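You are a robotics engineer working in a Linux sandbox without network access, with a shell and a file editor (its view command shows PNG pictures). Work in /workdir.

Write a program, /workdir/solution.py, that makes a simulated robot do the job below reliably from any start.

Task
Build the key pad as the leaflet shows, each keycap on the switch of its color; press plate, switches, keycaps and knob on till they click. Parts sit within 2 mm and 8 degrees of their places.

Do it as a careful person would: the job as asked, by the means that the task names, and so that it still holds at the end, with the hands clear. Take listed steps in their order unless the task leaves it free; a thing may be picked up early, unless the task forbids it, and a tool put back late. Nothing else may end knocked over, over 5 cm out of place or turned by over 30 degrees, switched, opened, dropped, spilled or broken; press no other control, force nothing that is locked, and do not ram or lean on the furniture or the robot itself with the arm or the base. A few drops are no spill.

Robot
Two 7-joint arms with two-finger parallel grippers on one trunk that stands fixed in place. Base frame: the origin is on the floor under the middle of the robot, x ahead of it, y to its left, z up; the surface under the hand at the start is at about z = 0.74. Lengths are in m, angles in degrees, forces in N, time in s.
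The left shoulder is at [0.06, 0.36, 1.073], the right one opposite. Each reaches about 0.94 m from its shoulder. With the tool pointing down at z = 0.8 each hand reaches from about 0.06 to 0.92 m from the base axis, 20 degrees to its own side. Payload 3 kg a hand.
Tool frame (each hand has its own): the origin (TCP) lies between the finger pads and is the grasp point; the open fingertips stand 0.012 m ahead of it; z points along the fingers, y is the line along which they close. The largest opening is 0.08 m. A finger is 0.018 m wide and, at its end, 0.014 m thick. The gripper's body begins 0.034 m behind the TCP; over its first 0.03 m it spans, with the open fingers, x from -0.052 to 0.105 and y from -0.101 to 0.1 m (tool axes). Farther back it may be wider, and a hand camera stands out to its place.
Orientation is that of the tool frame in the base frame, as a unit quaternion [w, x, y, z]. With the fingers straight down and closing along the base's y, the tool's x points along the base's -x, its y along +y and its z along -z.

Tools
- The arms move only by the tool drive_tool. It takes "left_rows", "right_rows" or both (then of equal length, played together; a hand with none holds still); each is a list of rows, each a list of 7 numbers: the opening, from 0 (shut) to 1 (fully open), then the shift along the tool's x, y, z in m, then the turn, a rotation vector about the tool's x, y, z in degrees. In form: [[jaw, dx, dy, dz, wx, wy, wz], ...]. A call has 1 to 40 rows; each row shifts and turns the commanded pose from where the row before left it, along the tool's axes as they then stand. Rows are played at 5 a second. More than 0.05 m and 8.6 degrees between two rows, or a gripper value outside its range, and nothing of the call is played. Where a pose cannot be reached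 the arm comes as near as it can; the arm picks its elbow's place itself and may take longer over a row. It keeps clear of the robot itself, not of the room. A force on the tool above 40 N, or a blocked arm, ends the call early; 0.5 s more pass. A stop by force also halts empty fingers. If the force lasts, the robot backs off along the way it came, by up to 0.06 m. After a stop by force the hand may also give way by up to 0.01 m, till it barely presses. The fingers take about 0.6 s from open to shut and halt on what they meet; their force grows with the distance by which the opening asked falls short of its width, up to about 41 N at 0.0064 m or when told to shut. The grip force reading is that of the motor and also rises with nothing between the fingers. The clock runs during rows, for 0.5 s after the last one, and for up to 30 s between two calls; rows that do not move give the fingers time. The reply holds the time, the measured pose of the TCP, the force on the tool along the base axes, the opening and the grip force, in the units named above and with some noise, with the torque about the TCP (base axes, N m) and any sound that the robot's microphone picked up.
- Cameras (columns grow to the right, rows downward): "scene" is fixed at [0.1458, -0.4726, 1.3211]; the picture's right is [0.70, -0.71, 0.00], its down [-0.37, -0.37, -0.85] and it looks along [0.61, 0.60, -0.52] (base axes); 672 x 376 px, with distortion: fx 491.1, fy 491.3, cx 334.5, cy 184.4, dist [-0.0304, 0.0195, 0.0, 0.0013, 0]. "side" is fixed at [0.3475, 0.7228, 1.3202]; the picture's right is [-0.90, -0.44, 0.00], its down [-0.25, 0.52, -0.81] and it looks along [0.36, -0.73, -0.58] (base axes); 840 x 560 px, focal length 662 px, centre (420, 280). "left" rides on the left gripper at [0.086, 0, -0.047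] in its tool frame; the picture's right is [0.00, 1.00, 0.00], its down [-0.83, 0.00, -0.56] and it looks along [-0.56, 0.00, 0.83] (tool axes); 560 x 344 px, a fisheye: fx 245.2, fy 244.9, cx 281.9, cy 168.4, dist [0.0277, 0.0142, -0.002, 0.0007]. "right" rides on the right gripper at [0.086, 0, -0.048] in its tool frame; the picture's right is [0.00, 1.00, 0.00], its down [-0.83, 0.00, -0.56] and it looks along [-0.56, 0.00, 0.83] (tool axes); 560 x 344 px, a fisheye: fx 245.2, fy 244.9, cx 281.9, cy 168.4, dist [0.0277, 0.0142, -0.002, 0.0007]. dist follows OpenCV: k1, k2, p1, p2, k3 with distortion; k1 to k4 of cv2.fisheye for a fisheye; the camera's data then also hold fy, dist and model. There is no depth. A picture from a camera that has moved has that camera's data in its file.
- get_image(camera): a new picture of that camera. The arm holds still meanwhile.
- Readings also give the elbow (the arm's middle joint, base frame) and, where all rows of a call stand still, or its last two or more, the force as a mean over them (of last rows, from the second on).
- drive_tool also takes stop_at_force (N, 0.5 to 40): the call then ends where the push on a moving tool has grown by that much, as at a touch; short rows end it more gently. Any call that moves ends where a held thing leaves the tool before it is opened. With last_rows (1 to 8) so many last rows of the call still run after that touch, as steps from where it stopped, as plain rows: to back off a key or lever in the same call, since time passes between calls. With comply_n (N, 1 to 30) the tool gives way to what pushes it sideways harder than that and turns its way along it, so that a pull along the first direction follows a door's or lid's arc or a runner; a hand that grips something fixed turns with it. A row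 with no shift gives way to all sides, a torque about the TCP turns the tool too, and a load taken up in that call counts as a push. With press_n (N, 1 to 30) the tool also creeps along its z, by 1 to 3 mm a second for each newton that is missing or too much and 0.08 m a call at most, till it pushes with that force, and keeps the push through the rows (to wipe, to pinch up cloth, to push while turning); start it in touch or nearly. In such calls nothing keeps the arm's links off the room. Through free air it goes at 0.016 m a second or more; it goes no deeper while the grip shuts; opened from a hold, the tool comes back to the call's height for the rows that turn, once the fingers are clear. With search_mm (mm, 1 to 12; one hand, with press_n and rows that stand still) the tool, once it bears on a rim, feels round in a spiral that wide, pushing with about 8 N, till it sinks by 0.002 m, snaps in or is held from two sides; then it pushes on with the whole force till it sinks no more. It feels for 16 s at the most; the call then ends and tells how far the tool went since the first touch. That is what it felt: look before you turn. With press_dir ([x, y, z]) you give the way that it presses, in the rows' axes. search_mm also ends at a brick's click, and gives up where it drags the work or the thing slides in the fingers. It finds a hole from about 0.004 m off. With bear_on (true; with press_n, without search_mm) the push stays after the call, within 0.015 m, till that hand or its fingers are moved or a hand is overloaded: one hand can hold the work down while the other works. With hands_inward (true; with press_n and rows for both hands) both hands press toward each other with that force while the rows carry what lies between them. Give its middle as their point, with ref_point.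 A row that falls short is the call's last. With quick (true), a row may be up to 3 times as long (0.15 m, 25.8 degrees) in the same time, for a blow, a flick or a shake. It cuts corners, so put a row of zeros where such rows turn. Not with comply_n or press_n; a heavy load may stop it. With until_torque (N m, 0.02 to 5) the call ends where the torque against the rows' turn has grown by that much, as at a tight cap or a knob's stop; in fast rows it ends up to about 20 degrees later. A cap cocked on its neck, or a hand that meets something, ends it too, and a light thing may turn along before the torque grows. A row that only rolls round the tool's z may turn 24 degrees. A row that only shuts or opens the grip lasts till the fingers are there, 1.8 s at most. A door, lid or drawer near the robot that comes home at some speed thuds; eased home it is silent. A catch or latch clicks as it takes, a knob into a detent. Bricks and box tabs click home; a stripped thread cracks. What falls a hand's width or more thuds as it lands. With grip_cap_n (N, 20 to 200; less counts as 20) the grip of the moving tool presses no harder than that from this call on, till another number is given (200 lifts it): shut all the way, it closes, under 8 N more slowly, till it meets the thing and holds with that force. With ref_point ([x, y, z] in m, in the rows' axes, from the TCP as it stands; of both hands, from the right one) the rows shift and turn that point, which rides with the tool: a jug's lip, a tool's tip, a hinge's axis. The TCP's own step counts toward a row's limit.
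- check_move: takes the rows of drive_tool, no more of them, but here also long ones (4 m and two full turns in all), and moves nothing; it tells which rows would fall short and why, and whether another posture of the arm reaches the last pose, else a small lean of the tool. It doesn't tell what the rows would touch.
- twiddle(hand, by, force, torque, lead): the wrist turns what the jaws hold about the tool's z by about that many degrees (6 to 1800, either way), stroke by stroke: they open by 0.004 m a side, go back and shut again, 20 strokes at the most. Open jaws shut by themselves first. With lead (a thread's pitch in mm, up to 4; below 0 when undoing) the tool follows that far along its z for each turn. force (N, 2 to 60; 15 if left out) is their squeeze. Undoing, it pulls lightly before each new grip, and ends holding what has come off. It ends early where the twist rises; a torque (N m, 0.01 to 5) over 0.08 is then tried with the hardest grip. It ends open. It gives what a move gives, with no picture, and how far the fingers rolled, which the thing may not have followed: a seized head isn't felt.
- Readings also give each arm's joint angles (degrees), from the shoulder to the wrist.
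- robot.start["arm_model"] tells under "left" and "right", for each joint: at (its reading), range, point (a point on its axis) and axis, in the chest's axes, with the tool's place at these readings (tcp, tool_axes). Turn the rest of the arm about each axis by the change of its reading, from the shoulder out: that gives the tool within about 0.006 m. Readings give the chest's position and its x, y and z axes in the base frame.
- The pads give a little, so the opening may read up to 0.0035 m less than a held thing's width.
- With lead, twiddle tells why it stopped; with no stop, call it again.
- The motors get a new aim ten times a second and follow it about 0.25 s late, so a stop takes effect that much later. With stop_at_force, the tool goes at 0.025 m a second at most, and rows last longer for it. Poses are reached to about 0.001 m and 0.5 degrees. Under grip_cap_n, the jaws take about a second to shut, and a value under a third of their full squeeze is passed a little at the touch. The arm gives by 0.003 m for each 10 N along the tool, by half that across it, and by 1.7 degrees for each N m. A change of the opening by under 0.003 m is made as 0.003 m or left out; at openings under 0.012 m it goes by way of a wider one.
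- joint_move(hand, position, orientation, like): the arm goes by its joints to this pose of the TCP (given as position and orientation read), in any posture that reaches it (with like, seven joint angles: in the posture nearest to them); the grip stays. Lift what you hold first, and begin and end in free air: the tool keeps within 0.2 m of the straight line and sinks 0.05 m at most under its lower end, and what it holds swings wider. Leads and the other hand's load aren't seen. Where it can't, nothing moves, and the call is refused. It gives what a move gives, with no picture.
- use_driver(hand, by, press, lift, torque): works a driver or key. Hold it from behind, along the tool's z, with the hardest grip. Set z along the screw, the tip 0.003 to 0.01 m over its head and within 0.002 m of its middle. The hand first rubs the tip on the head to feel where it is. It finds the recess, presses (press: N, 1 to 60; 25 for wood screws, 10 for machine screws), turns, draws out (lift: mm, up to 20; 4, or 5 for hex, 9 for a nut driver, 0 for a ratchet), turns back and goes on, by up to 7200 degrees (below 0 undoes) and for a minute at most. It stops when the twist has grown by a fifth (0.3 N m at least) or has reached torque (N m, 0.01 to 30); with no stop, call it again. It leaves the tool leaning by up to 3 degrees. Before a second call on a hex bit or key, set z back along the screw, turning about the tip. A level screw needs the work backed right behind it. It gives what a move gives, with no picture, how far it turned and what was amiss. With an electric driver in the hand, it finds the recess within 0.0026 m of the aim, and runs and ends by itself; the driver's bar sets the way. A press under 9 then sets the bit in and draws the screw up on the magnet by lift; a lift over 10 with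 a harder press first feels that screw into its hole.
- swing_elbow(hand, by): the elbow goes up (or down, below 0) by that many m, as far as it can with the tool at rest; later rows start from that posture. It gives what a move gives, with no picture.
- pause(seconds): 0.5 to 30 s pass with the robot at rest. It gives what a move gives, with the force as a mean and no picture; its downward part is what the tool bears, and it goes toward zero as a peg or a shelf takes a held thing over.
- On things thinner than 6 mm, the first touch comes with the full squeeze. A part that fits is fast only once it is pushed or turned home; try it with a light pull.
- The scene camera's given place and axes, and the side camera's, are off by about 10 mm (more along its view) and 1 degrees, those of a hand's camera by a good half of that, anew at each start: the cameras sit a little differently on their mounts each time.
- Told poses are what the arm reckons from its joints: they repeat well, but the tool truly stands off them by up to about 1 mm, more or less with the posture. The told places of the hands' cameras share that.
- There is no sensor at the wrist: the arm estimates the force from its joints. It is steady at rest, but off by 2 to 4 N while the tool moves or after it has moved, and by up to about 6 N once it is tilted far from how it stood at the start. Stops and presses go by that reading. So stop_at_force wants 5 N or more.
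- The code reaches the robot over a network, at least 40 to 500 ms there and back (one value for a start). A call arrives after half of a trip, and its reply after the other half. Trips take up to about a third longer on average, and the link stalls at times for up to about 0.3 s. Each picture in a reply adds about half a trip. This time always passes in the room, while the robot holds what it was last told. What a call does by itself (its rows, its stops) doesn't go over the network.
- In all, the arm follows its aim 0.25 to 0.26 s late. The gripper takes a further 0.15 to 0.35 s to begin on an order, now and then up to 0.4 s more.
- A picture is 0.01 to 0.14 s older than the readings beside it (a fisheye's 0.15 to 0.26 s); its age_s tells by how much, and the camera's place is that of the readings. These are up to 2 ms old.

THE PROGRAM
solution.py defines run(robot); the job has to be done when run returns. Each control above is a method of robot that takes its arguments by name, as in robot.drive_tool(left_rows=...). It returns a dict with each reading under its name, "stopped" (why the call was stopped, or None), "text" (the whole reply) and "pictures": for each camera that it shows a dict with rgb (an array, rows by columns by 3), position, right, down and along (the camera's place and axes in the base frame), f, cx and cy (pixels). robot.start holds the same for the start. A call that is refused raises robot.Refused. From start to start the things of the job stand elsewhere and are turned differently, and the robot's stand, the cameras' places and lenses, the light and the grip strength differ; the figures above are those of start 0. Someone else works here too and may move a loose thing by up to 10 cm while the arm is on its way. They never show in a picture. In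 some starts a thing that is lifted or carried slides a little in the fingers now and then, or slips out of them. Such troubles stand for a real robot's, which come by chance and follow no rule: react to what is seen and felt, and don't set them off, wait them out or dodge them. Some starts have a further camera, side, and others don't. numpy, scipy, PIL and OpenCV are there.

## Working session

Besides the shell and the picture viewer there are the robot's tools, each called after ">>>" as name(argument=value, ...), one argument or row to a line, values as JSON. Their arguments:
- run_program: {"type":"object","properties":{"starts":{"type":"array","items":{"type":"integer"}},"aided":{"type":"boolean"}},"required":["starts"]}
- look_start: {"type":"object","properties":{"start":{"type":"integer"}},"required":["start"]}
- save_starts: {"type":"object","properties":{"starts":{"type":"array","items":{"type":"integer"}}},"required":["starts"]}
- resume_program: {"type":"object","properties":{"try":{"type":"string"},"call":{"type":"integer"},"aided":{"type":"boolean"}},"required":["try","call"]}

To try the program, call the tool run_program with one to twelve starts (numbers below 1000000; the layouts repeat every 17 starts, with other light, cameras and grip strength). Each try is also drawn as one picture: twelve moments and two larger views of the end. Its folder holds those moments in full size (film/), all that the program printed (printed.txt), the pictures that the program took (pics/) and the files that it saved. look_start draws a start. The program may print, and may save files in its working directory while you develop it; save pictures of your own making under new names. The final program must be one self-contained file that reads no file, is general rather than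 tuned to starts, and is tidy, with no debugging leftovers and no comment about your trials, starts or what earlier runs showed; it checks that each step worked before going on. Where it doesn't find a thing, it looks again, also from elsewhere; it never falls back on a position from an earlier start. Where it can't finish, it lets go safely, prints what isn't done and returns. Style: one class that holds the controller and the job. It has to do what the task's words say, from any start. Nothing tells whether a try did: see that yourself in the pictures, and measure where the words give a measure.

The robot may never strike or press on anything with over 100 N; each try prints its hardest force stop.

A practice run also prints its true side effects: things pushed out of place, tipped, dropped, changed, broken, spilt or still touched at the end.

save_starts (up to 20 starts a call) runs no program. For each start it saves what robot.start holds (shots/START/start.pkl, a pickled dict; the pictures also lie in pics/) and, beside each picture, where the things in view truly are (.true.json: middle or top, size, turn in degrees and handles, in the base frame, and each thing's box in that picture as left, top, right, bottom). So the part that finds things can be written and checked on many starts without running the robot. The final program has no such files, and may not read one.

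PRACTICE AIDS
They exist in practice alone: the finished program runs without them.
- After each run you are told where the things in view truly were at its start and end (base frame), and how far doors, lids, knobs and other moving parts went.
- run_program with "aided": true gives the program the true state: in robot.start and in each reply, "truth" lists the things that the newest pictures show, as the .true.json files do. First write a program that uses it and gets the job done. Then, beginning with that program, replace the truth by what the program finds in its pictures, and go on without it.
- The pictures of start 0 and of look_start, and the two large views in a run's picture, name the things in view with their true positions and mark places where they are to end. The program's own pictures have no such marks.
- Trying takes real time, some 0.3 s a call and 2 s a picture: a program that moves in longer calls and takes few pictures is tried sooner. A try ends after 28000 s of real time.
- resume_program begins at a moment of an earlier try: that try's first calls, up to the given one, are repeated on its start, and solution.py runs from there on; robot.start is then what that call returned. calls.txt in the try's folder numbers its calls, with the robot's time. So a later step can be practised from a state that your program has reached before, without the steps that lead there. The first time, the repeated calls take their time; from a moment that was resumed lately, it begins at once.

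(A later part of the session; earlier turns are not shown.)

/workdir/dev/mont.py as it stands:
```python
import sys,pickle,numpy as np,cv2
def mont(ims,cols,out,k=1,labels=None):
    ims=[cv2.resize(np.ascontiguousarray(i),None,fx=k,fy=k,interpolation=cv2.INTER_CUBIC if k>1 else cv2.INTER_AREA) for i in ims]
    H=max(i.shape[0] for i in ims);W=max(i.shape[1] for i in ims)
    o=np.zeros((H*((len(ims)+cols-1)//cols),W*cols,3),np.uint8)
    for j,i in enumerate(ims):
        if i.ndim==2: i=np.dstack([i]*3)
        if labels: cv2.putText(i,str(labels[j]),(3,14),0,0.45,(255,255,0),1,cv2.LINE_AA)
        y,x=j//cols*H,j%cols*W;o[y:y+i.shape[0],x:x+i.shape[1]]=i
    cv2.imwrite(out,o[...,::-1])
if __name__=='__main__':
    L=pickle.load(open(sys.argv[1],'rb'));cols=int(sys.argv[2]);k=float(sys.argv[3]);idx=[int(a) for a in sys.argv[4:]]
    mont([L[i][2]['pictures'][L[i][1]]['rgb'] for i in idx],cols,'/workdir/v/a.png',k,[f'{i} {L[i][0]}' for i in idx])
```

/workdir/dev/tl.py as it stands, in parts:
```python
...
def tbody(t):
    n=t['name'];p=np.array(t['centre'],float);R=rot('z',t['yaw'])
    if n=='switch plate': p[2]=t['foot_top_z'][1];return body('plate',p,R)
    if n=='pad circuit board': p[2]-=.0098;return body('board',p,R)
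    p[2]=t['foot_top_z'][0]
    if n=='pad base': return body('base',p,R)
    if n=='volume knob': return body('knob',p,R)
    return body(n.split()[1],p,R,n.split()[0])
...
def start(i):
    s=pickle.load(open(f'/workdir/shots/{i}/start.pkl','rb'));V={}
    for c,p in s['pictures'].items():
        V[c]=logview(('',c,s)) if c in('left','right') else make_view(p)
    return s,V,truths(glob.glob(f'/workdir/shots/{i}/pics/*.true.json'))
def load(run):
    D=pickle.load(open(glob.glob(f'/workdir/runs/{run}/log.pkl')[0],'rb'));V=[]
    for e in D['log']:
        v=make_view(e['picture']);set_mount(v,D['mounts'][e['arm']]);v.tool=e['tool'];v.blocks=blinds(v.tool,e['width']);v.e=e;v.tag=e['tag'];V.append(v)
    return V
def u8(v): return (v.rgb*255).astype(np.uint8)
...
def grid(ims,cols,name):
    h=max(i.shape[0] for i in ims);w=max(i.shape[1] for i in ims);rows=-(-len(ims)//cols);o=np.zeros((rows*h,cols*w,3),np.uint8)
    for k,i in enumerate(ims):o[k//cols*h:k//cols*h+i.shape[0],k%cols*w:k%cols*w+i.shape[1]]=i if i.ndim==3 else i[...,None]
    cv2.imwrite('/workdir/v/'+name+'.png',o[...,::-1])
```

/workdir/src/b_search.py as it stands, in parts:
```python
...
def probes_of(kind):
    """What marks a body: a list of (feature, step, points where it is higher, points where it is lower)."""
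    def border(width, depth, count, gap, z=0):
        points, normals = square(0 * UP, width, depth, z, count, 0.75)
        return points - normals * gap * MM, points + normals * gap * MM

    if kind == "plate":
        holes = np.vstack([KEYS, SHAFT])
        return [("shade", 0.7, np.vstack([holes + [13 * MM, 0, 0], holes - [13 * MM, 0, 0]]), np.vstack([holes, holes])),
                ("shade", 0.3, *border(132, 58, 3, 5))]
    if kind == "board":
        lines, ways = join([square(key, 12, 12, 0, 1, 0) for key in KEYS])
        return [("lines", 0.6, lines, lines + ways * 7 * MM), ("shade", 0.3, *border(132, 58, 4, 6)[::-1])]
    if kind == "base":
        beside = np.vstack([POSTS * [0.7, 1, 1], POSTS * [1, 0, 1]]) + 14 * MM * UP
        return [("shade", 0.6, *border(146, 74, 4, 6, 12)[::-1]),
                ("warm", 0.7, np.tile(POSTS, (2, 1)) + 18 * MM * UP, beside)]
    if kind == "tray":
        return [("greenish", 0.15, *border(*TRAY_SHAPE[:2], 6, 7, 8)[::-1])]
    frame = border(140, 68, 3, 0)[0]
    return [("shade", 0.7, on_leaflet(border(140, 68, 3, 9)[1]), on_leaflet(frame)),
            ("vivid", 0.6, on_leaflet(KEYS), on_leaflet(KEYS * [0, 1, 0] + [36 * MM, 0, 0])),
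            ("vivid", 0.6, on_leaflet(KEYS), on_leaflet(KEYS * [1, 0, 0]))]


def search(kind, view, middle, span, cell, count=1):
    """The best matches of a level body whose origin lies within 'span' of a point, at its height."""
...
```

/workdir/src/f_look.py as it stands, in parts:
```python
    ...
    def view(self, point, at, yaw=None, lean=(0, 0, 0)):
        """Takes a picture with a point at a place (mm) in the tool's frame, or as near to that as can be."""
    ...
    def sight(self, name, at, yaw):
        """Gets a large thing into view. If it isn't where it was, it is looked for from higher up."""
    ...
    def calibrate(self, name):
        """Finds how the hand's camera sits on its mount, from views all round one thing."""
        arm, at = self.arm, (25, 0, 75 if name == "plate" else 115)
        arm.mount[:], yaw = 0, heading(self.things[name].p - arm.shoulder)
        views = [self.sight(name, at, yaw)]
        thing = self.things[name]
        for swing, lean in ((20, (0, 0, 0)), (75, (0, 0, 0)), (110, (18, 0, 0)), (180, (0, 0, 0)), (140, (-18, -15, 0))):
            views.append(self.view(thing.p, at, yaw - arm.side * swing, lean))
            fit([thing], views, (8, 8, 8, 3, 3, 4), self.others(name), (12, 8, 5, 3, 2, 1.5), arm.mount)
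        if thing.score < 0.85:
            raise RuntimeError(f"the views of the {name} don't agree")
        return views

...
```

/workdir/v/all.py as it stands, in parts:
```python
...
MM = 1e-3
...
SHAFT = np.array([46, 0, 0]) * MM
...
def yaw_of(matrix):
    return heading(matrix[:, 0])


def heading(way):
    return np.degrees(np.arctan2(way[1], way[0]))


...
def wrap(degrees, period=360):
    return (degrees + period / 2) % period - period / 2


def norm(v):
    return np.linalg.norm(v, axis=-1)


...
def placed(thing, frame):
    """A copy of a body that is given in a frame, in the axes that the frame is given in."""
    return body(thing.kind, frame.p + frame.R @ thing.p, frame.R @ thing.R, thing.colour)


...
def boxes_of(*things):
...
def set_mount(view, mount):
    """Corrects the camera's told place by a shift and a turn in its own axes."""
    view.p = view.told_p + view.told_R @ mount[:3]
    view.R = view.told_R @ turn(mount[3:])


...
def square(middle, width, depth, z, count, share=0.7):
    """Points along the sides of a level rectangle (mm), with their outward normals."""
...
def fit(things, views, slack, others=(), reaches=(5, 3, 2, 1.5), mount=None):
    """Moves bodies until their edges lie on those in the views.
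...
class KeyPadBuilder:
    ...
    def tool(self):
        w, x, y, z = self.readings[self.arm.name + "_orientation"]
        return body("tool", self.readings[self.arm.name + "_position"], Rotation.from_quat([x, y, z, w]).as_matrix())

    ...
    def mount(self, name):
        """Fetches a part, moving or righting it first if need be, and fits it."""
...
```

```bash
cd /workdir && cat src/g_grasp.py src/h_job.py src/z_run.py dev/logged.py dev/x20.py dev/tl.py
```

```text
    # ------------------------------------------------------------------------ planning

    def seat_of(self, part):
        """The pose in which a part has to end."""
        pad = self.things[self.pad]
        height = FITS[part.kind].seat - (FITS["plate"].seat if self.pad == "plate" else 0)
        place = KEYS[self.colours.index(part.colour)] if part.colour else SHAFT * (part.kind == "knob")
        return placed(body(part.kind, place + height * UP, colour=part.colour), pad)

    def seat_pose(self, held):
        """The builder's pose at which what it holds is in its seat, or None if it has none."""
        seat, obstacles, poses = self.seat_of(held), self.obstacles(held.name), []
        hand = relative(body("tool", 0 * UP), held)
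        for swing in {"board": [0], "plate": [0], "knob": range(0, 360, 10)}.get(held.kind, range(0, 360, 90)):
            pose = placed(hand, body("seat", seat.p, seat.R @ rot("z", swing)))
            if abs(pose.R[:, 1] @ seat.R[:, 1]) > 0.99 and self.in_reach(self.builder, pose, obstacles, STRETCH + 0.008):
                poses.append(pose)
        return min(poses, key=lambda pose: abs(posture(self.builder, pose).twist - self.builder.twist.mean()), default=None)

    def plan_grip(self, name, arms):
        """The best way for one of the arms to take a part, or None. If it is square, the builder can fit the part."""
        part, obstacles, around = self.things[name], self.obstacles(name), self.obstacles(name, "table")
        best, floor = None, self.things["table"].p[2] + 0.6 * MM * (part.kind in HEART)
        options = [(grip.cost + 20 * (not grip.square or arm is not self.builder), grip, arm)
                   for grip, arm in product(grips_of(part), arms)]
        for least, grip, arm in sorted(options, key=lambda option: option[0]):
            if best and least >= best.cost:
                break
            pose, square = body("tool", grip.p, grip.R), grip.square and arm is self.builder
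            if norm(pose.p - arm.length * pose.R[:, 2] - arm.shoulder) > STRETCH + arm.offset:
                continue
            for play, toll in ((4 * MM, 0), (2.5 * MM, 1), (1.5 * MM, 3)):
                fingers = finger_boxes(pose, FITS[part.kind].width - 2 * MM, grip.width + 2 * play)
                room = clearance(fingers, around, 2.5 * MM)
                cost = least + toll + (2.5 - room / MM) * 2
                if room < 0.6 * MM or lowest(fingers) < floor or (best and cost >= best.cost):
                    continue
                stand = posture(arm, pose)
                cost += abs(stand.twist - arm.twist.mean()) / 100 + 30 * max(stand.stretch - 0.66, 0) + 12 * sum(
                    norm(bad.p - pose.p) < 4 * MM and abs(bad.R[:, 1] @ pose.R[:, 1]) > 0.97 for bad in self.bad_grips)
                if not self.in_reach(arm, pose, obstacles) or (square and not self.seat_pose(relative(part, pose))):
                    break
                if not best or cost < best.cost:
                    best = Record(arm=arm, pose=pose, square=square, cost=cost, opening=grip.width + 2 * play)
        return best

    def plan_drop(self):
        """The pose at which to set down what is held: upright, on a free place where the builder can take it."""
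        held, obstacles, around = self.arm.held, self.obstacles(), self.obstacles("table")
        tool, pad, level = self.tool(), self.things[self.pad], self.things["table"].p[2]
        size = (28 if held.kind in HEART else 78) * MM
        places = [np.array([x, y, level]) for x in np.arange(0.42, 0.8, 0.01) for y in np.arange(-0.5, 0.5, 0.01)]
        places = [place for place in places if norm((place - self.builder.shoulder)[:2]) < 0.745]
        places.sort(key=lambda place: norm(place - tool.p) + norm(place - pad.p) / 2)
        free = (place for place in places
                if clearance([(place + 10 * MM * UP, np.eye(3), np.array([size / 2, size / 2, 10 * MM]))], around) > size / 2)
        places, yaw = [place for place, _ in zip(free, range(150))], yaw_and_lean(tool.R)[0]
        for lean, place, swing in product(rightings(held)[:16:3], places, (0, 30, -30, 60, -60, 90, -90, 135, -135, 180)):
            pose = body("tool", 0 * UP, pointing(yaw + swing) @ rot("y", lean))
            pose.p = place - placed(held, pose).p
            fingers = finger_boxes(pose, self.width(), self.width() + 12 * MM)
            pose.p[2] += level + 0.5 * MM - lowest(fingers + boxes_of(placed(held, pose)))
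            again = (body("tool", place + 15 * MM * UP, pointing(yaw)) for yaw in range(0, 360, 30))
            if (self.in_reach(self.arm, pose, obstacles, STRETCH - 0.005) and clearance(fingers, around) > 5 * MM
                    and sum(self.in_reach(self.builder, grip, obstacles) for grip in again) >= 6):
                return pose
        raise RuntimeError("there is no free place to set it down")

    # ------------------------------------------------------------------------ handling

    def lower(self, goal):
        """Feels its way down to a pose; gives how far above it the hand has stayed."""
        for _ in range(2):
            before = self.tool().p[2]
            if not self.go(goal, 2 * MM, stop_at_force=7) or before - self.tool().p[2] < 1 * MM:
                break
        return self.tool().p[2] - goal.p[2]

    def pick(self, name, grip, views):
        """Takes a part and lifts it."""
        part, sizes = self.things[name], FITS[self.things[name].kind]
        hand = relative(grip.pose, part)
        self.arm.jaw = grip.opening / OPENING
        self.travel(raised(grip.pose, 32 * MM))
        last = self.look()
        check = copy(part)
        fit([check], [last], (2, 2, 0.3, 0, 0, 1), self.others(name))
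        if check.score < 0.4 and part.kind in HEART:
            raise RuntimeError(f"the {name} is not where it was")
        fit([part], views + [last], (1, 1, 1, 0, 0, 2), self.others(name), (3, 2, 1.5))
        pose = placed(hand, part)
        self.bad_grips.append(pose)
        self.settle(raised(pose, 12 * MM))
        if self.lower(pose) > 1.5 * MM:
            raise RuntimeError(f"a finger has met something beside the {name}")
        self.set_jaw(0)
        if not 0.75 * sizes.width < self.width() < sizes.width + 1.5 * MM:
            self.set_jaw(grip.opening)
            raise RuntimeError(f"the fingers have not taken hold of the {name}")
        self.bad_grips.pop()
        self.arm.held = gripped(self.things.pop(name), self.tool())
        self.shift(24 * MM * UP, step=6 * MM)
        if self.width() < 0.6 * sizes.width:
            self.note_loss()

    def take(self, name):
        """Picks a part up, or a neighbour that is in its way; tells whether it can go into its seat as it is held."""
        for _ in range(6):
            if name not in self.things:
                self.hunt(name)
            part, grip = self.things[name], self.plan_grip(name, self.arms)
            self.engage(grip.arm if grip else min(self.arms, key=lambda arm: norm(arm.shoulder - part.p)))
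            yaw = yaw_and_lean(grip.pose.R)[0] if grip else heading(part.p - self.arm.shoulder)
            self.arm.jaw = 0.45 if part.kind in HEART else 1.0
            views = self.inspect(name, yaw) if part.kind in HEART else self.locate(name, yaw)
            if not views:
                self.hunt(name)
                continue
            planned, grip = grip, self.plan_grip(name, [self.arm])
            if grip and (grip.square or grip.cost < self.plan_grip(name, self.arms).cost + 8):
                self.pick(name, grip, views)
                return grip.square
            if not planned and not self.plan_grip(name, self.arms):
                near = [other for other in self.things.values() if other.kind in HEART and other.name != name
                        and norm(other.p - part.p) < 0.06 and self.plan_grip(other.name, self.arms)]
                if near:
                    self.take(min(near, key=lambda other: norm(other.p - part.p)).name)
                    return False
        raise RuntimeError(f"there is no way to take hold of the {name}")

    def release(self, play=5 * MM):
        """Opens the fingers a little and draws them up; the part stays."""
        part, self.arm.held = placed(self.arm.held, self.tool()), None
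        self.set_jaw(self.width() + play, 4)
        self.shift(28 * MM * UP, step=7 * MM)
        return part

    def set_down(self):
        pose = self.plan_drop()
        self.travel(raised(pose, 10 * MM))
        self.lower(pose)
        part = self.release(11 * MM)
        self.things[part.name] = part

    def push(self):
        """Presses straight down until there is a click, then eases off; tells whether it came."""
        self.play([], 2)
        start, idle, clicks, total = self.tool().p, self.force(), self.clicks, np.zeros(3)
        while self.clicks == clicks and total[2] > -0.036:
            step = np.r_[np.round((self.force() - idle)[:2] / 4), -2 if norm(self.force()) < 33 else -1] * MM
            total += step
            if self.shift(step):
                return self.clicks > clicks
        self.shift(self.tool().p - start - total, step=4 * MM)
        return self.clicks > clicks

    def press(self, part, top):
        """Presses a part home with the shut fingertips on its top."""
        seat = self.seat_of(part)
        pose = body("tool", seat.p + (top + TIP) * UP, self.tool().R)
        self.arm.jaw = 0
        self.travel(raised(pose, 20 * MM), rest=6)
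        self.settle(raised(pose, 6 * MM))
        self.lower(raised(pose, 1 * MM))
        clicked = self.push()
        self.shift(28 * MM * UP, step=7 * MM)
        return clicked

    def feel_in(self, pose, sizes):
        """Lowers the held part into its seat, trying millimetre steps to the sides where it catches on the rim."""
        above, clicks = raised(pose, sizes.clear), self.clicks
        self.settle(above)
        anchor = self.tool().p
        steps = sorted(product(range(-2, 3), repeat=2), key=lambda step: norm((anchor - above.p)[:2] + np.array(step) * MM))
        for count, step in enumerate(steps[:9]):
            above.p[:2] = anchor[:2] + np.array(step) * MM
            if count:
                self.shift((sizes.clear - sizes.caught + 3 * MM) * UP, step=3 * MM, rest=1)
                self.settle(above)
            self.go(raised(above, sizes.caught - 3.5 * MM - sizes.clear), 2 * MM, stop_at_force=9)
            if self.tool().p[2] - pose.p[2] < sizes.caught or self.clicks > clicks:
                self.shift(2 * MM * UP)
                return
        raise RuntimeError(f"the {self.arm.held.name} doesn't go in")

    def check_hold(self, view):
        """Measures how the part lies in the fingers."""
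        part = placed(self.arm.held, view.tool)
        fit([part], [view], (1, 1, 1.5, 4, 4, 2), (), (8, 5, 3, 2, 1.5))
        return relative(part, view.tool), part.score

    def line_up(self):
        """Brings the held part over its seat and looks; gives the hand's pose with the part seated."""
        for again in range(3):
            pose = self.seat_pose(self.arm.held)
            if not pose:
                raise RuntimeError(f"the seat of the {self.arm.held.name} is out of reach")
            if self.pad == "base" or again:
                self.locate(self.pad, yaw_and_lean(pose.R)[0])
                self.check_hold(self.arm.view)
            else:
                self.travel(raised(pose, 35 * MM))
                view = self.look()
                self.check_hold(view)
                if not self.track(self.pad, [view]):
                    continue
            pose = self.seat_pose(self.arm.held)
            if pose:
                self.travel(raised(pose, 28 * MM), rest=2)
                return pose
        raise RuntimeError("the pad is not where it was")

    def insert(self):
        """Puts the held part into its seat and presses it home."""
        held, clicks = self.arm.held, self.clicks
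        pose, sizes = self.line_up(), FITS[held.kind]
        crowded = held.kind == "keycap" and any(
            other.kind == "keycap" and abs(other.p[0] - KEYS[self.colours.index(held.colour)][0]) < 5 * MM
            for other in self.things[self.pad].load)
        if crowded:
            self.settle(raised(pose, 7.2 * MM))
        else:
            self.feel_in(pose, sizes)
        if held.kind in HEART and not crowded and self.clicks == clicks and not self.push():
            raise RuntimeError(f"the {held.name} doesn't click in")
        self.things[held.name] = self.release(3.4 * MM if held.colour else 6 * MM)
        if held.kind != "board" and self.clicks == clicks and not self.press(held, 9.9 * MM * crowded):
            raise RuntimeError(f"the {held.name} doesn't click in")

    # ------------------------------------------------------------------------ the job

    def prepare(self):
        self.calibrate("plate")
        self.locate("base", heading(self.things["base"].p - self.arm.shoulder))
        self.arm.level = self.things["table"].p[2] = self.things["base"].p[2]

    def orient(self):
        """The base is the same both ways round: the way that suits the arm better is taken."""
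        base, costs = self.things["base"], []
        for _ in range(2):
            base.R = base.R @ rot("z", 180)
            grips = [self.plan_grip(name, self.arms) for name in ("board", "plate")]
            costs.append((sum(grip.cost if grip else 100 for grip in grips), base.R))
        base.R = min(costs, key=lambda cost: cost[0])[1]

    def mount(self, name):
        """Fetches a part, moving or righting it first if need be, and fits it."""
        for _ in range(6):
            if self.take(name):
                break
            self.set_down()
        else:
            raise RuntimeError(f"the {name} could not be taken squarely")
        self.insert()
        seat, pad = self.seat_of(self.things.pop(name)), self.things[self.pad]
        if name == "plate":
            seat.load = [relative(part, seat) for part in with_load(self.things.pop("base"))]
            self.things[name], self.pad = seat, name
        else:
            pad.load = pad.load + [relative(seat, pad)]

    def recover(self):
        """Draws the hand up and sets down what it holds."""
        self.shift(25 * MM * UP, step=6 * MM)
        if self.arm.held:
            self.set_down()

    def persist(self, step, *details, tries=6):
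        """Makes a step, and tries it again where it goes wrong."""
        for attempt in range(tries):
            try:
                if attempt:
                    self.recover()
                return step(*details)
            except (RuntimeError, self.robot.Refused) as trouble:
                print(f"{trouble}")
        raise RuntimeError("giving up")

    def build(self):
        self.survey()
        self.persist(self.prepare)
        self.persist(self.read_leaflet)
        self.orient()
        self.todo = ["board", "plate"] + [f"{colour} {kind}" for kind in TAPERS for colour in self.colours] + ["knob"]
        while self.todo:
            self.persist(self.mount, self.todo[0])
            self.todo.pop(0)
        self.park()


def run(robot):
    KeyPadBuilder(robot).build()


import pickle,time,traceback,functools
np.set_printoptions(suppress=True,linewidth=170,precision=2)
def tbody(t):
    n=t['name'];p=np.array(t['centre'],float);R=rot('z',t['yaw'])
    if n=='switch plate': p[2]=t['foot_top_z'][1];return body('plate',p,R)
    if n=='pad circuit board': p[2]-=.0098;return body('board',p,R)
    p[2]=t['foot_top_z'][0]
    if n=='pad base': return body('base',p,R)
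    if n=='volume knob': return body('knob',p,R)
    return body(n.split()[1],p,R,n.split()[0])
def show(b,tag=''): print('  ',tag,b.name,b.p*1e3,'yaw %.1f tilt %.1f score %.2f'%(yaw_of(b.R),tilt_of(b.R),b.score),flush=True)
class Spy:
    def __init__(s,robot,owner): s.r=robot;s.o=owner;s.start=robot.start;s.Refused=robot.Refused;s.n=0
    def __getattr__(s,k):
        def f(**kw):
            r=getattr(s.r,k)(**kw);s.n+=1;s.o.note(r);return r
        return f
class Logged(KeyPadBuilder):
    def __init__(s,robot):
        s.log=[];s.truth={};s.tag='';s.lines=[];s.depth=0;super().__init__(Spy(robot,s));s.note(robot.start)
    def note(s,r):
        for t in r.get('truth',[]) or []: s.truth[tbody(t).name]=t
    def say(s,*a):
        s.lines.append('%4d %4d %5.0f '%(s.robot.n,len(s.log),s.readings['t'])+'  '*s.depth+' '.join(map(str,a)))
    def state(s): return pickle.loads(pickle.dumps(dict(things=s.things,held=s.arm.held,pad=s.pad,colours=s.colours,arms={a.name:(a.mount,a.level,a.jaw) for a in s.arms},builder=s.builder.name,arm=s.arm.name,readings={k:v for k,v in s.readings.items() if k!='pictures'})))
    def look(s):
        r=s.robot.get_image(camera=s.arm.name);pic=r['pictures'][s.arm.name]
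        s.log.append(dict(tag=s.tag,picture=pic,tool=s.tool(),width=s.width(),mount=s.arm.mount.copy(),truth=dict(s.truth),t=s.readings['t'],call=s.robot.n,**s.state()))
        return s.hand_view(pic)
    def play(s,poses,rest,**kw):
        try: return super().play(poses,rest,**kw)
        finally:
            r=s.readings;h=[l[:40] for l in r['text'].splitlines() if l.startswith('heard')]
            s.say('.',s.arm.name[0],len(poses),s.tool().p*1e3,'F',s.force().round(1),'w%.1f'%(s.width()*1e3),h or '',(r['stopped'] or '')[:60])
    def save(s):
        pickle.dump(dict(log=s.log,mounts={a.name:a.mount for a in s.arms}),open('log.pkl','wb'));open('trace.txt','w').write('\n'.join(s.lines)+'\n')
def brief(x):
    if isinstance(x,Record) and hasattr(x,'kind'): return '<%s %s y%.1f t%.1f s%.2f>'%(x.name,x.p*1e3,yaw_of(x.R),tilt_of(x.R),x.score)
    if isinstance(x,Record) and hasattr(x,'opening'): return '<grip %s sq%d c%.1f o%.1f %s y%.0f l%.0f>'%(x.arm.name,x.square,x.cost,x.opening*1e3,x.pose.p*1e3,yaw_and_lean(x.pose.R)[0],180-tilt_of(x.pose.R))
    if isinstance(x,Record): return getattr(x,'name','<>')
    if isinstance(x,(list,tuple)): return '['+', '.join(map(brief,x))+']'
    if isinstance(x,float): return '%.4g'%x
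    if isinstance(x,np.ndarray): return str(x*1e3)
    return str(x)
def traced(name):
    f=getattr(KeyPadBuilder,name)
    def g(s,*a,**k):
        quiet=name in('plan_grip','plan_drop','track','match','check_hold','scan')
        if not quiet: s.say('>',name,brief(a));s.tag=name
        s.depth+=1;t0=time.process_time()
        try: r=f(s,*a,**k)
        except Exception as e: s.depth-=1;s.say('!',name,repr(e));raise
        s.depth-=1;extra=''
        if name in('track','locate','calibrate'): extra=brief(s.things[a[0]])
        if name=='calibrate': extra+=' mount %s %s'%(s.arm.mount[:3]*1e3,np.degrees(s.arm.mount[3:]))
        if name=='scan': extra=''.join('\n'+' '*24+brief(s.things[n])+(' true %s t%d'%((tbody(s.truth[n]).p-s.things[n].p)*1e3,s.truth[n]['tilt']) if n in s.truth else '') for n in r)
        if name in('pick','check_hold'):
            h=s.arm.held;extra=brief(h)
            if name=='check_hold' and h.name in s.truth: extra+=' true %s t%d'%((tbody(s.truth[h.name]).p-s.tool().p)@s.tool().R*1e3,s.truth[h.name]['tilt'])
        if quiet or extra or r is not None: s.say('<',name,a[0] if quiet and a and isinstance(a[0],str) else '',brief(r) if name not in('scan','locate','calibrate','inspect') else '',extra,'(%.1fs)'%(time.process_time()-t0))
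        return r
    return g
for _n in 'survey match track locate calibrate read_leaflet scan inspect hunt plan_grip plan_drop pick take set_down push press feel_in check_hold line_up insert mount recover confirm review'.split():
    if hasattr(KeyPadBuilder,_n): setattr(Logged,_n,traced(_n))
def run(robot):
    s=Logged(robot)
    try: s.build()
    except Exception: traceback.print_exc(limit=-3)
    finally: s.save();print('calls',s.robot.n,'pictures',len(s.log),'t',s.readings['t'],'todo',getattr(s,'todo',None))
"""dev helpers: load the sources, draw overlays"""
import sys,pickle,glob,json,time
sys.path.insert(0,'/workdir/dev')
from mont import mont
open('/workdir/v/all.py','w').write(''.join(open(_f).read() for _f in sorted(glob.glob('/workdir/src/[a-y]_*.py'))));exec(compile(''.join(open(_f).read() for _f in sorted(glob.glob('/workdir/src/[a-y]_*.py'))),'/workdir/v/all.py','exec'))
np.set_printoptions(suppress=True,linewidth=170,precision=3)
def logview(e,mount=None):
    tag,h,r=e[:3];v=make_view(r['pictures'][h])
    if mount is not None:set_mount(v,mount)
    if h+'_position' in r:
        q=r[h+'_orientation'];v.tool=body('tool',r[h+'_position'],Rotation.from_quat([q[1],q[2],q[3],q[0]]).as_matrix())
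        v.blocks=blinds(v.tool,r[h+'_gripper_width'])
    return v
def overlay(v,things,k=4,size=None,reach=1.5,gamma=.7):
    things=things if isinstance(things,list) else [things]
    im=cv2.resize((255*v.rgb**gamma).astype(np.uint8),None,fx=k,fy=k,interpolation=cv2.INTER_CUBIC)
    for t in things:
        P,n,q,w=observe(t,v,reach);uv=project(v,P@t.R.T+t.p)
        for a,b,c,m in zip(uv,q,w,n):
            good=abs((a-b)@m)<.8 and c>.2
            cv2.circle(im,tuple(np.round((a+.5)*k-.5).astype(int).tolist()),1,(0,255,255) if good else (255,0,255),-1)
    if size:
        u=(project(v,things[0].p+things[0].R@UP*.007)*k).astype(int);s=int(size*k//2)
        im=np.pad(im,((s,s),(s,s),(0,0)));u=np.clip(u,0,[im.shape[1]-2*s,im.shape[0]-2*s]);im=im[u[1]:u[1]+2*s,u[0]:u[0]+2*s]
    return np.ascontiguousarray(im)
def tbody(t):
    n=t['name'];p=np.array(t['centre'],float);R=rot('z',t['yaw'])
    if n=='switch plate': p[2]=t['foot_top_z'][1];return body('plate',p,R)
    if n=='pad circuit board': p[2]-=.0098;return body('board',p,R)
    p[2]=t['foot_top_z'][0]
    if n=='pad base': return body('base',p,R)
    if n=='volume knob': return body('knob',p,R)
    return body(n.split()[1],p,R,n.split()[0])
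M3=np.array([-4.899e-3,-1.869e-3,5.58e-3,*np.radians([-0.304,0.303,-0.637])])
def rect(v,c,size,cell,z,g=.7):
    n=(np.array(size)/cell).astype(int);X,Y=np.meshgrid(c[0]+(np.arange(n[0])-n[0]/2)*cell,c[1]-(np.arange(n[1])-n[1]/2)*cell)
    uv=project(v,np.dstack([X,Y,X*0+z]));return (255*np.clip(sample(v.rgb,uv),0,1)**g*in_picture(v,uv)[...,None]).astype(np.uint8)
def truths(files):
    T={}
    for f in files:
        for t in json.load(open(f))['things']: T[t['name']]=t
    return T
def start(i):
    s=pickle.load(open(f'/workdir/shots/{i}/start.pkl','rb'));V={}
    for c,p in s['pictures'].items():
        V[c]=logview(('',c,s)) if c in('left','right') else make_view(p)
    return s,V,truths(glob.glob(f'/workdir/shots/{i}/pics/*.true.json'))
def load(run):
    D=pickle.load(open(glob.glob(f'/workdir/runs/{run}/log.pkl')[0],'rb'));V=[]
    for e in D['log']:
        v=make_view(e['picture']);set_mount(v,D['mounts'][e['arm']]);v.tool=e['tool'];v.blocks=blinds(v.tool,e['width']);v.e=e;v.tag=e['tag'];V.append(v)
    return V
def u8(v): return (v.rgb*255).astype(np.uint8)
RGB=dict(red=(255,0,0),yellow=(200,180,0),blue=(0,80,255),green=(0,150,0),orange=(255,130,0),purple=(150,0,200),k=(0,0,0),gray=(130,130,130),cyan=(0,220,220))
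class Plot:
    def __init__(s,n=380,lim=1):
        s.n=n;s.lim=lim;s.im=np.full((n,n,3),235,np.uint8)
        for r in(.25,.5,.75,1):cv2.circle(s.im,(n//2,n//2),int(r*n/2/lim),(200,200,200))
        for a in range(0,360,30):cv2.line(s.im,(n//2,n//2),(int(n/2*(1+np.cos(np.radians(a)))),int(n/2*(1+np.sin(np.radians(a))))),(200,200,200))
    def scatter(s,x,y,c,**k):
        for a,b in zip(x,y):cv2.circle(s.im,(int(s.n/2*(1+a/s.lim)),int(s.n/2*(1-b/s.lim))),1,RGB[c],-1)
def grid(ims,cols,name):
    h=max(i.shape[0] for i in ims);w=max(i.shape[1] for i in ims);rows=-(-len(ims)//cols);o=np.zeros((rows*h,cols*w,3),np.uint8)
    for k,i in enumerate(ims):o[k//cols*h:k//cols*h+i.shape[0],k%cols*w:k%cols*w+i.shape[1]]=i if i.ndim==3 else i[...,None]
    cv2.imwrite('/workdir/v/'+name+'.png',o[...,::-1])
```

```bash
cd /workdir && grep -v ' \. [lr] ' runs/023_start5/trace.txt | cut -c1-220 | head -70; ls runs/023_start5 runs/023_start5/pics | head -30
```

```text
   0    0     0 > survey []
   1    0     8 > calibrate [plate]
   3    1    11   < match plate <plate [ 694.89 -265.65  763.69] y90.3 t0.8 s1.00>  (0.3s)
  13    6    28 < calibrate   <plate [ 704.31 -264.62  757.81] y89.3 t0.2 s1.00> mount [ 1.95  3.36 10.19] [-0.5  -1.06  0.44] (1.0s)
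  13    6    28 > locate [base, 26.73]
  15    7    33   < match base <base [647.11 -74.37 738.77] y100.2 t0.3 s0.87>  (0.2s)
  17    8    35   < track base True <base [646.94 -74.28 738.56] y100.3 t0.2 s0.88> (0.0s)
  17    8    35 < locate   <base [646.94 -74.28 738.56] y100.3 t0.2 s0.88> (0.3s)
  17    8    35 > read_leaflet []
  19    9    41   < track leaflet True <leaflet [ 502.5  -105.06  740.01] y88.6 t0.0 s0.98> (0.0s)
  19    9    41 < plan_grip board <grip right sq1 c2.1 o66.0 [ 599.  -318.   763.7] y104 l0>  (0.0s)
  19    9    41 < plan_grip plate <grip right sq1 c0.4 o66.0 [ 704.29 -264.63  764.11] y89 l0>  (0.0s)
  19    9    41 < plan_grip board <grip right sq1 c2.1 o66.0 [ 599.  -318.   763.7] y104 l0>  (0.0s)
  19    9    41 < plan_grip plate <grip right sq1 c0.4 o66.0 [ 704.29 -264.63  764.11] y89 l0>  (0.0s)
  19    9    41 > mount [board]
  19    9    41   > take [board]
  19    9    41     < plan_grip board <grip right sq1 c2.1 o66.0 [ 599.  -318.   763.7] y104 l0>  (0.0s)
  19    9    41     > locate [board, 104]
  21   10    46       < match board <board [ 607.45 -316.26  757.2 ] y103.7 t10.4 s1.00>  (0.5s)
  23   11    48       < track board True <board [ 607.43 -316.4   756.98] y103.5 t10.1 s0.98> (0.0s)
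  23   11    48     < locate   <board [ 607.43 -316.4   756.98] y103.5 t10.1 s0.98> (0.6s)
  23   11    48     < plan_grip board <grip right sq1 c0.4 o66.0 [ 607.4  -315.05  764.57] y103 l10>  (0.0s)
  23   11    48     > pick [board, <grip right sq1 c0.4 o66.0 [ 607.4  -315.05  764.57] y103 l10>, [<>, <>]]
  29   12    59     ! pick RuntimeError('the board has slipped out of the fingers')
  29   12    59   ! take RuntimeError('the board has slipped out of the fingers')
  29   12    59 ! mount RuntimeError('the board has slipped out of the fingers')
  29   12    59 > recover []
  30   12    61 > mount [board]
  30   12    61   > take [board]
  30   12    61     < plan_grip board <grip right sq0 c24.2 o66.0 [ 611.23 -332.77  762.6 ] y103 l29>  (0.1s)
  30   12    61     > locate [board, 103.3]
  32   13    63       < match board <board [ 609.16 -317.61  757.42] y104.2 t9.2 s1.00>  (0.4s)
  34   14    66       < track board True <board [ 608.93 -317.48  756.89] y104.1 t9.0 s0.75> (0.0s)
  34   14    66     < locate   <board [ 608.93 -317.48  756.89] y104.1 t9.0 s0.75> (0.5s)
  34   14    66     < plan_grip board <grip right sq1 c0.4 o66.0 [ 608.94 -316.27  764.49] y104 l9>  (0.0s)
  34   14    66     > pick [board, <grip right sq1 c0.4 o66.0 [ 608.94 -316.27  764.49] y104 l9>, [<>, <>]]
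  41   15    78     < pick  None <board [-0.02  0.    7.47] y180.0 t179.7 s0.00> (0.1s)
  41   15    78   < take  True  (0.7s)
  41   15    78   > insert []
  41   15    78     > line_up []
  41   15    78       > locate [base, -79.73]
  43   16    85         < match base <base [647.38 -75.32 738.58] y-79.6 t0.4 s0.90>  (0.2s)
  45   17    89         < track base False <base [647.38 -75.32 738.58] y-79.6 t0.4 s0.90> (0.0s)
  45   17    89       ! locate RuntimeError("the views of the base don't agree")
  45   17    89     ! line_up RuntimeError("the views of the base don't agree")
  45   17    89   ! insert RuntimeError("the views of the base don't agree")
  45   17    89 ! mount RuntimeError("the views of the base don't agree")
  45   17    89 > recover []
  46   17    92   > set_down []
  46   17    92     ! plan_drop RuntimeError('there is no free place to set it down')
  46   17    92   ! set_down RuntimeError('there is no free place to set it down')
  46   17    92 ! recover RuntimeError('there is no free place to set it down')
  46   17    92 > recover []
  47   17    94   > set_down []
  47   17    94     ! plan_drop RuntimeError('there is no free place to set it down')
  47   17    94   ! set_down RuntimeError('there is no free place to set it down')
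  47   17    94 ! recover RuntimeError('there is no free place to set it down')
  47   17    94 > recover []
  48   17    96   > set_down []
  48   17    96     ! plan_drop RuntimeError('there is no free place to set it down')
  48   17    96   ! set_down RuntimeError('there is no free place to set it down')
  48   17    96 ! recover RuntimeError('there is no free place to set it down')
  48   17    96 > recover []
  49   17    99   > set_down []
  49   17    99     ! plan_drop RuntimeError('there is no free place to set it down')
  49   17    99   ! set_down RuntimeError('there is no free place to set it down')
  49   17    99 ! recover RuntimeError('there is no free place to set it down')
runs/023_start5:
calls.txt
film
film.png
log.pkl
pics
printed.txt
solution.py
trace.txt

runs/023_start5/pics:
000_left.json
000_left.png
000_right.json
000_right.png
000_scene.json
000_scene.png
000_side.json
000_side.png
004_right.json
004_right.png
007_right.json
007_right.png
009_right.json
009_right.png
012_right.json
012_right.png
014_right.json
014_right.png
017_right.json
```

```bash
cd /workdir && cat > dev/t_cal3.py <<'E'
from tl import *
V=load('023_start5');m=V[0].e['mount'].copy();m=V[8].e['mount'].copy()
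print(m[:3]*1e3,np.degrees(m[3:]))
T=V[16].e['things'];plate=copy(T['plate']);base=copy(T['base'])
for v in V[15:17]: v.blocks=v.blocks+boxes_of(placed(v.e['held'],v.tool))
for v in V: set_mount(v,m)
# joint
def joint(pairs,m):
    things=[p[0] for p in pairs]
    fit(things,sum([p[1] for p in pairs],[]),(8,8,8,3,3,4),(),(8,5,3,2,1.5),m)
for k in (6,7,15,16):
    b=copy(base);fit([b],[V[k]],(3,3,3,1,1,2));print(k,b.p*1e3,yaw_of(b.R),b.score,V[k].tool.p*1e3,yaw_of(V[k].tool.R))
b=copy(base);p=copy(plate)
fit([p,b],V[:8]+V[15:17],(8,8,8,3,3,4),(),(8,5,3,2,1.5),m)
print(m[:3]*1e3,np.degrees(m[3:]),p.score,b.score,p.p*1e3,yaw_of(p.R),b.p*1e3,yaw_of(b.R))
for k in (6,7,15,16):
    b=copy(base);fit([b],[V[k]],(3,3,3,1,1,2));print(k,b.p*1e3,yaw_of(b.R),b.score)
print({k:(t['centre'],t['yaw']) for k,t in V[16].e['truth'].items() if k in('base','plate')})
E
cd dev && python3 t_cal3.py
```

```text
[ 1.954  3.358 10.192] [-0.503 -1.06   0.443]
6 [647.104 -74.376 738.783] -79.82609625033146 0.8661417322834646 [662.9 -96.3 824.8] -153.17775409543265
7 [646.624 -74.305 738.667] -79.59700183710902 0.9523809523809523 [640.3 -38.3 823.1] -153.17775409543265
15 [647.364 -75.328 738.602] -79.60896757312264 0.891566265060241 [ 560.7 -126.4  804.6] 115.32118850151036
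16 [646.402 -73.283 738.249] -79.72043018922045 0.897196261682243 [747.2 -66.9 803.8] 100.55019098665322
[ 1.232  3.278 10.083] [-0.538 -0.655 -0.087] 0.9873853211009175 0.8363832077502691 [ 704.342 -264.555  757.806] 90.00182676954287 [647.018 -74.155 738.575] -79.04826240438219
6 [646.691 -74.346 738.885] -79.16960668389932 0.8740157480314961
7 [646.894 -74.011 738.726] -78.94757274184114 0.9603174603174603
15 [646.962 -74.163 738.749] -78.94700885077289 0.891566265060241
16 [646.711 -74.352 738.277] -79.03768509925035 0.9065420560747663
{'base': ([0.648, -0.075, 0.754], 101.0), 'plate': ([0.705, -0.265, 0.757], 90.0)}
```

```bash
cd /workdir
cd dev && cat t_search.py && cat > t_b.py <<'E'
from tl import *
V=load('023_start0');W=load('023_start5')
grid([u8(v) for v in (V[9],V[10],W[9],W[10])],2,'a')
E
python3 t_b.py
```

```text
from tl import *
N={'base':'pad base','board':'pad circuit board','plate':'switch plate'}
for i in map(int,sys.argv[1:]):
    s,V,T=start(i);out=f'{i:2d} '
    for kind,z in (('base',.753),('board',.755),('plate',.759)):
        t=tbody(T[N[kind]]);out+=f'| {kind}'
        for c in ('left','right'):
            t0=time.time();a,b=search(kind,V[c],(.68,0,z),(.25,.6),.003,2)
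            out+=' %.2f(%.2f) %3.0fmm %4.0f'%(a.score,b.score,norm((a.p-t.p)[:2])*1e3,wrap(yaw_of(a.R)-yaw_of(t.R),180 if kind=='base' else 360))
    print(out,'%.1fs'%(time.time()-t0),flush=True)
```

View /workdir/v/a.png

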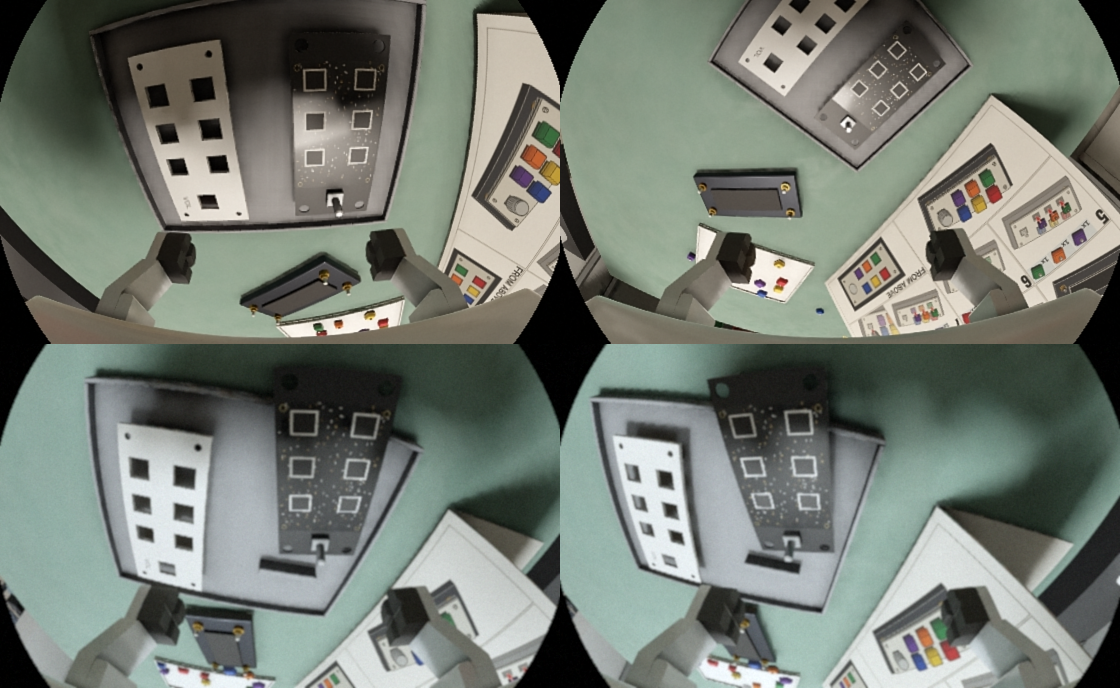

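```bash
cd /workdir && python3 - <<'E'
import re
f='src/b_search.py';s=open(f).read()
s=s.replace('''        return [("lines", 0.6, lines, lines + ways * 7 * MM), ("shade", 0.3, *border(132, 58, 4, 6)[::-1])]
''','''        encoder, out = square(SHAFT, 8, 8, 6, 1, 0)
        return [("lines", 0.6, lines, lines + ways * 7 * MM), ("lines", 0.6, lines, lines - ways * 6 * MM),
                ("lines", 0.6, encoder, encoder * [1, 1, 0] + out * [12 * MM, 15 * MM, 0])]
''')
open(f,'w').write(s)
f='src/f_look.py';s=open(f).read()
s=s.replace('''        arm, at = self.arm, (25, 0, 75 if name == "plate" else 115)
        arm.mount[:], yaw = 0, heading(self.things[name].p - arm.shoulder)
        views = [self.sight(name, at, yaw)]
        thing = self.things[name]
        for swing, lean in ((20, (0, 0, 0)), (75, (0, 0, 0)), (110, (18, 0, 0)), (180, (0, 0, 0)), (140, (-18, -15, 0))):
            views.append(self.view(thing.p, at, yaw - arm.side * swing, lean))
''','''        arm, height = self.arm, 75 if name == "plate" else 115
        arm.mount[:], yaw = 0, heading(self.things[name].p - arm.shoulder)
        views = [self.sight(name, (25, 0, height), yaw)]
        thing = self.things[name]
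        for swing, aside, lean in ((20, 0, (0, 0, 0)), (75, 70, (0, 0, 0)), (75, -70, (0, 0, 0)), (110, 0, (18, 0, 0)),
                                   (180, -60, (0, 0, 0)), (180, 60, (0, 0, 0)), (140, 0, (-18, -15, 0))):
            views.append(self.view(thing.p, (25, aside, height), yaw - arm.side * swing, lean))
''')
open(f,'w').write(s)
E
cd dev && cat > t_b2.py <<'E'
from tl import *
for i in range(17):
    s,V,T=start(i);out=f'{i:2d} ';t=tbody(T['pad circuit board'])
    for c in ('left','right'):
        a,b=search('board',V[c],(.68,0,.755),(.36,.6),.003,2)
        out+=' | %.2f(%.2f) %3.0fmm %4.0f'%(a.score,b.score,norm((a.p-t.p)[:2])*1e3,wrap(yaw_of(a.R)-yaw_of(t.R)))
    print(out,flush=True)
for r,ks in (('023_start0',(9,10,11,12)),('023_start5',(9,10,12,13))):
    V=load(r)
    for k in ks:
        t=tbody(V[k].e['truth']['board']);a,b=search('board',V[k],t.p,(.11,.11),.002,2)
        print(r,k,'%.2f(%.2f) %3.0fmm %4.0f'%(a.score,b.score,norm((a.p-t.p)[:2])*1e3,wrap(yaw_of(a.R)-yaw_of(t.R))))
E
time python3 t_b2.py
```

```text
 0  | 0.62(0.43)   6mm    1 | 0.42(0.34)  16mm    1
 1  | 0.32(0.30) 455mm   50 | 0.67(0.51)  11mm   -2
 2  | 0.77(0.43)  10mm   -1 | 0.32(0.28)  40mm   15
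 3  | 0.55(0.37)   5mm    0 | 0.37(0.32)  16mm   -4
 4  | 0.47(0.34)   4mm    3 | 0.99(0.39)   4mm   -1
 5  | 0.57(0.49)  15mm    0 | 0.72(0.41)   9mm    4
 6  | 0.41(0.33)  30mm   33 | 0.93(0.57)   5mm    1
 7  | 0.34(0.33) 472mm -118 | 0.64(0.36)   4mm   -2
 8  | 0.32(0.31) 208mm -174 | 0.95(0.49)   7mm   -2
 9  | 0.28(0.28) 534mm  -11 | 0.82(0.38)   9mm   -3
10  | 0.39(0.34)   4mm   -1 | 0.82(0.46)   7mm   -1
11  | 0.43(0.35)  22mm  -14 | 0.77(0.39)  14mm   -2
12  | 0.46(0.30)  17mm    0 | 0.82(0.43)   2mm    0
13  | 0.37(0.33)  30mm -161 | 0.82(0.50)   2mm   -1
14  | 0.42(0.33)  13mm -176 | 0.78(0.46)   3mm   -4
15  | 0.61(0.39)  15mm    2 | 0.44(0.31)   4mm   -2
16  | 0.34(0.31) 332mm  178 | 0.92(0.51)   5mm   -2
023_start0 9 0.75(0.47)   0mm    1
023_start0 10 0.92(0.47)   0mm    1
023_start0 11 0.73(0.40)   0mm   -3
023_start0 12 0.96(0.39)   0mm    1
023_start5 9 0.67(0.43)   0mm   -4
023_start5 10 0.69(0.55)   0mm    0
023_start5 12 0.76(0.50)   0mm   -5
023_start5 13 0.68(0.56)   0mm   -1
real	0m30.388s
user	0m29.576s
sys	0m0.433s
```

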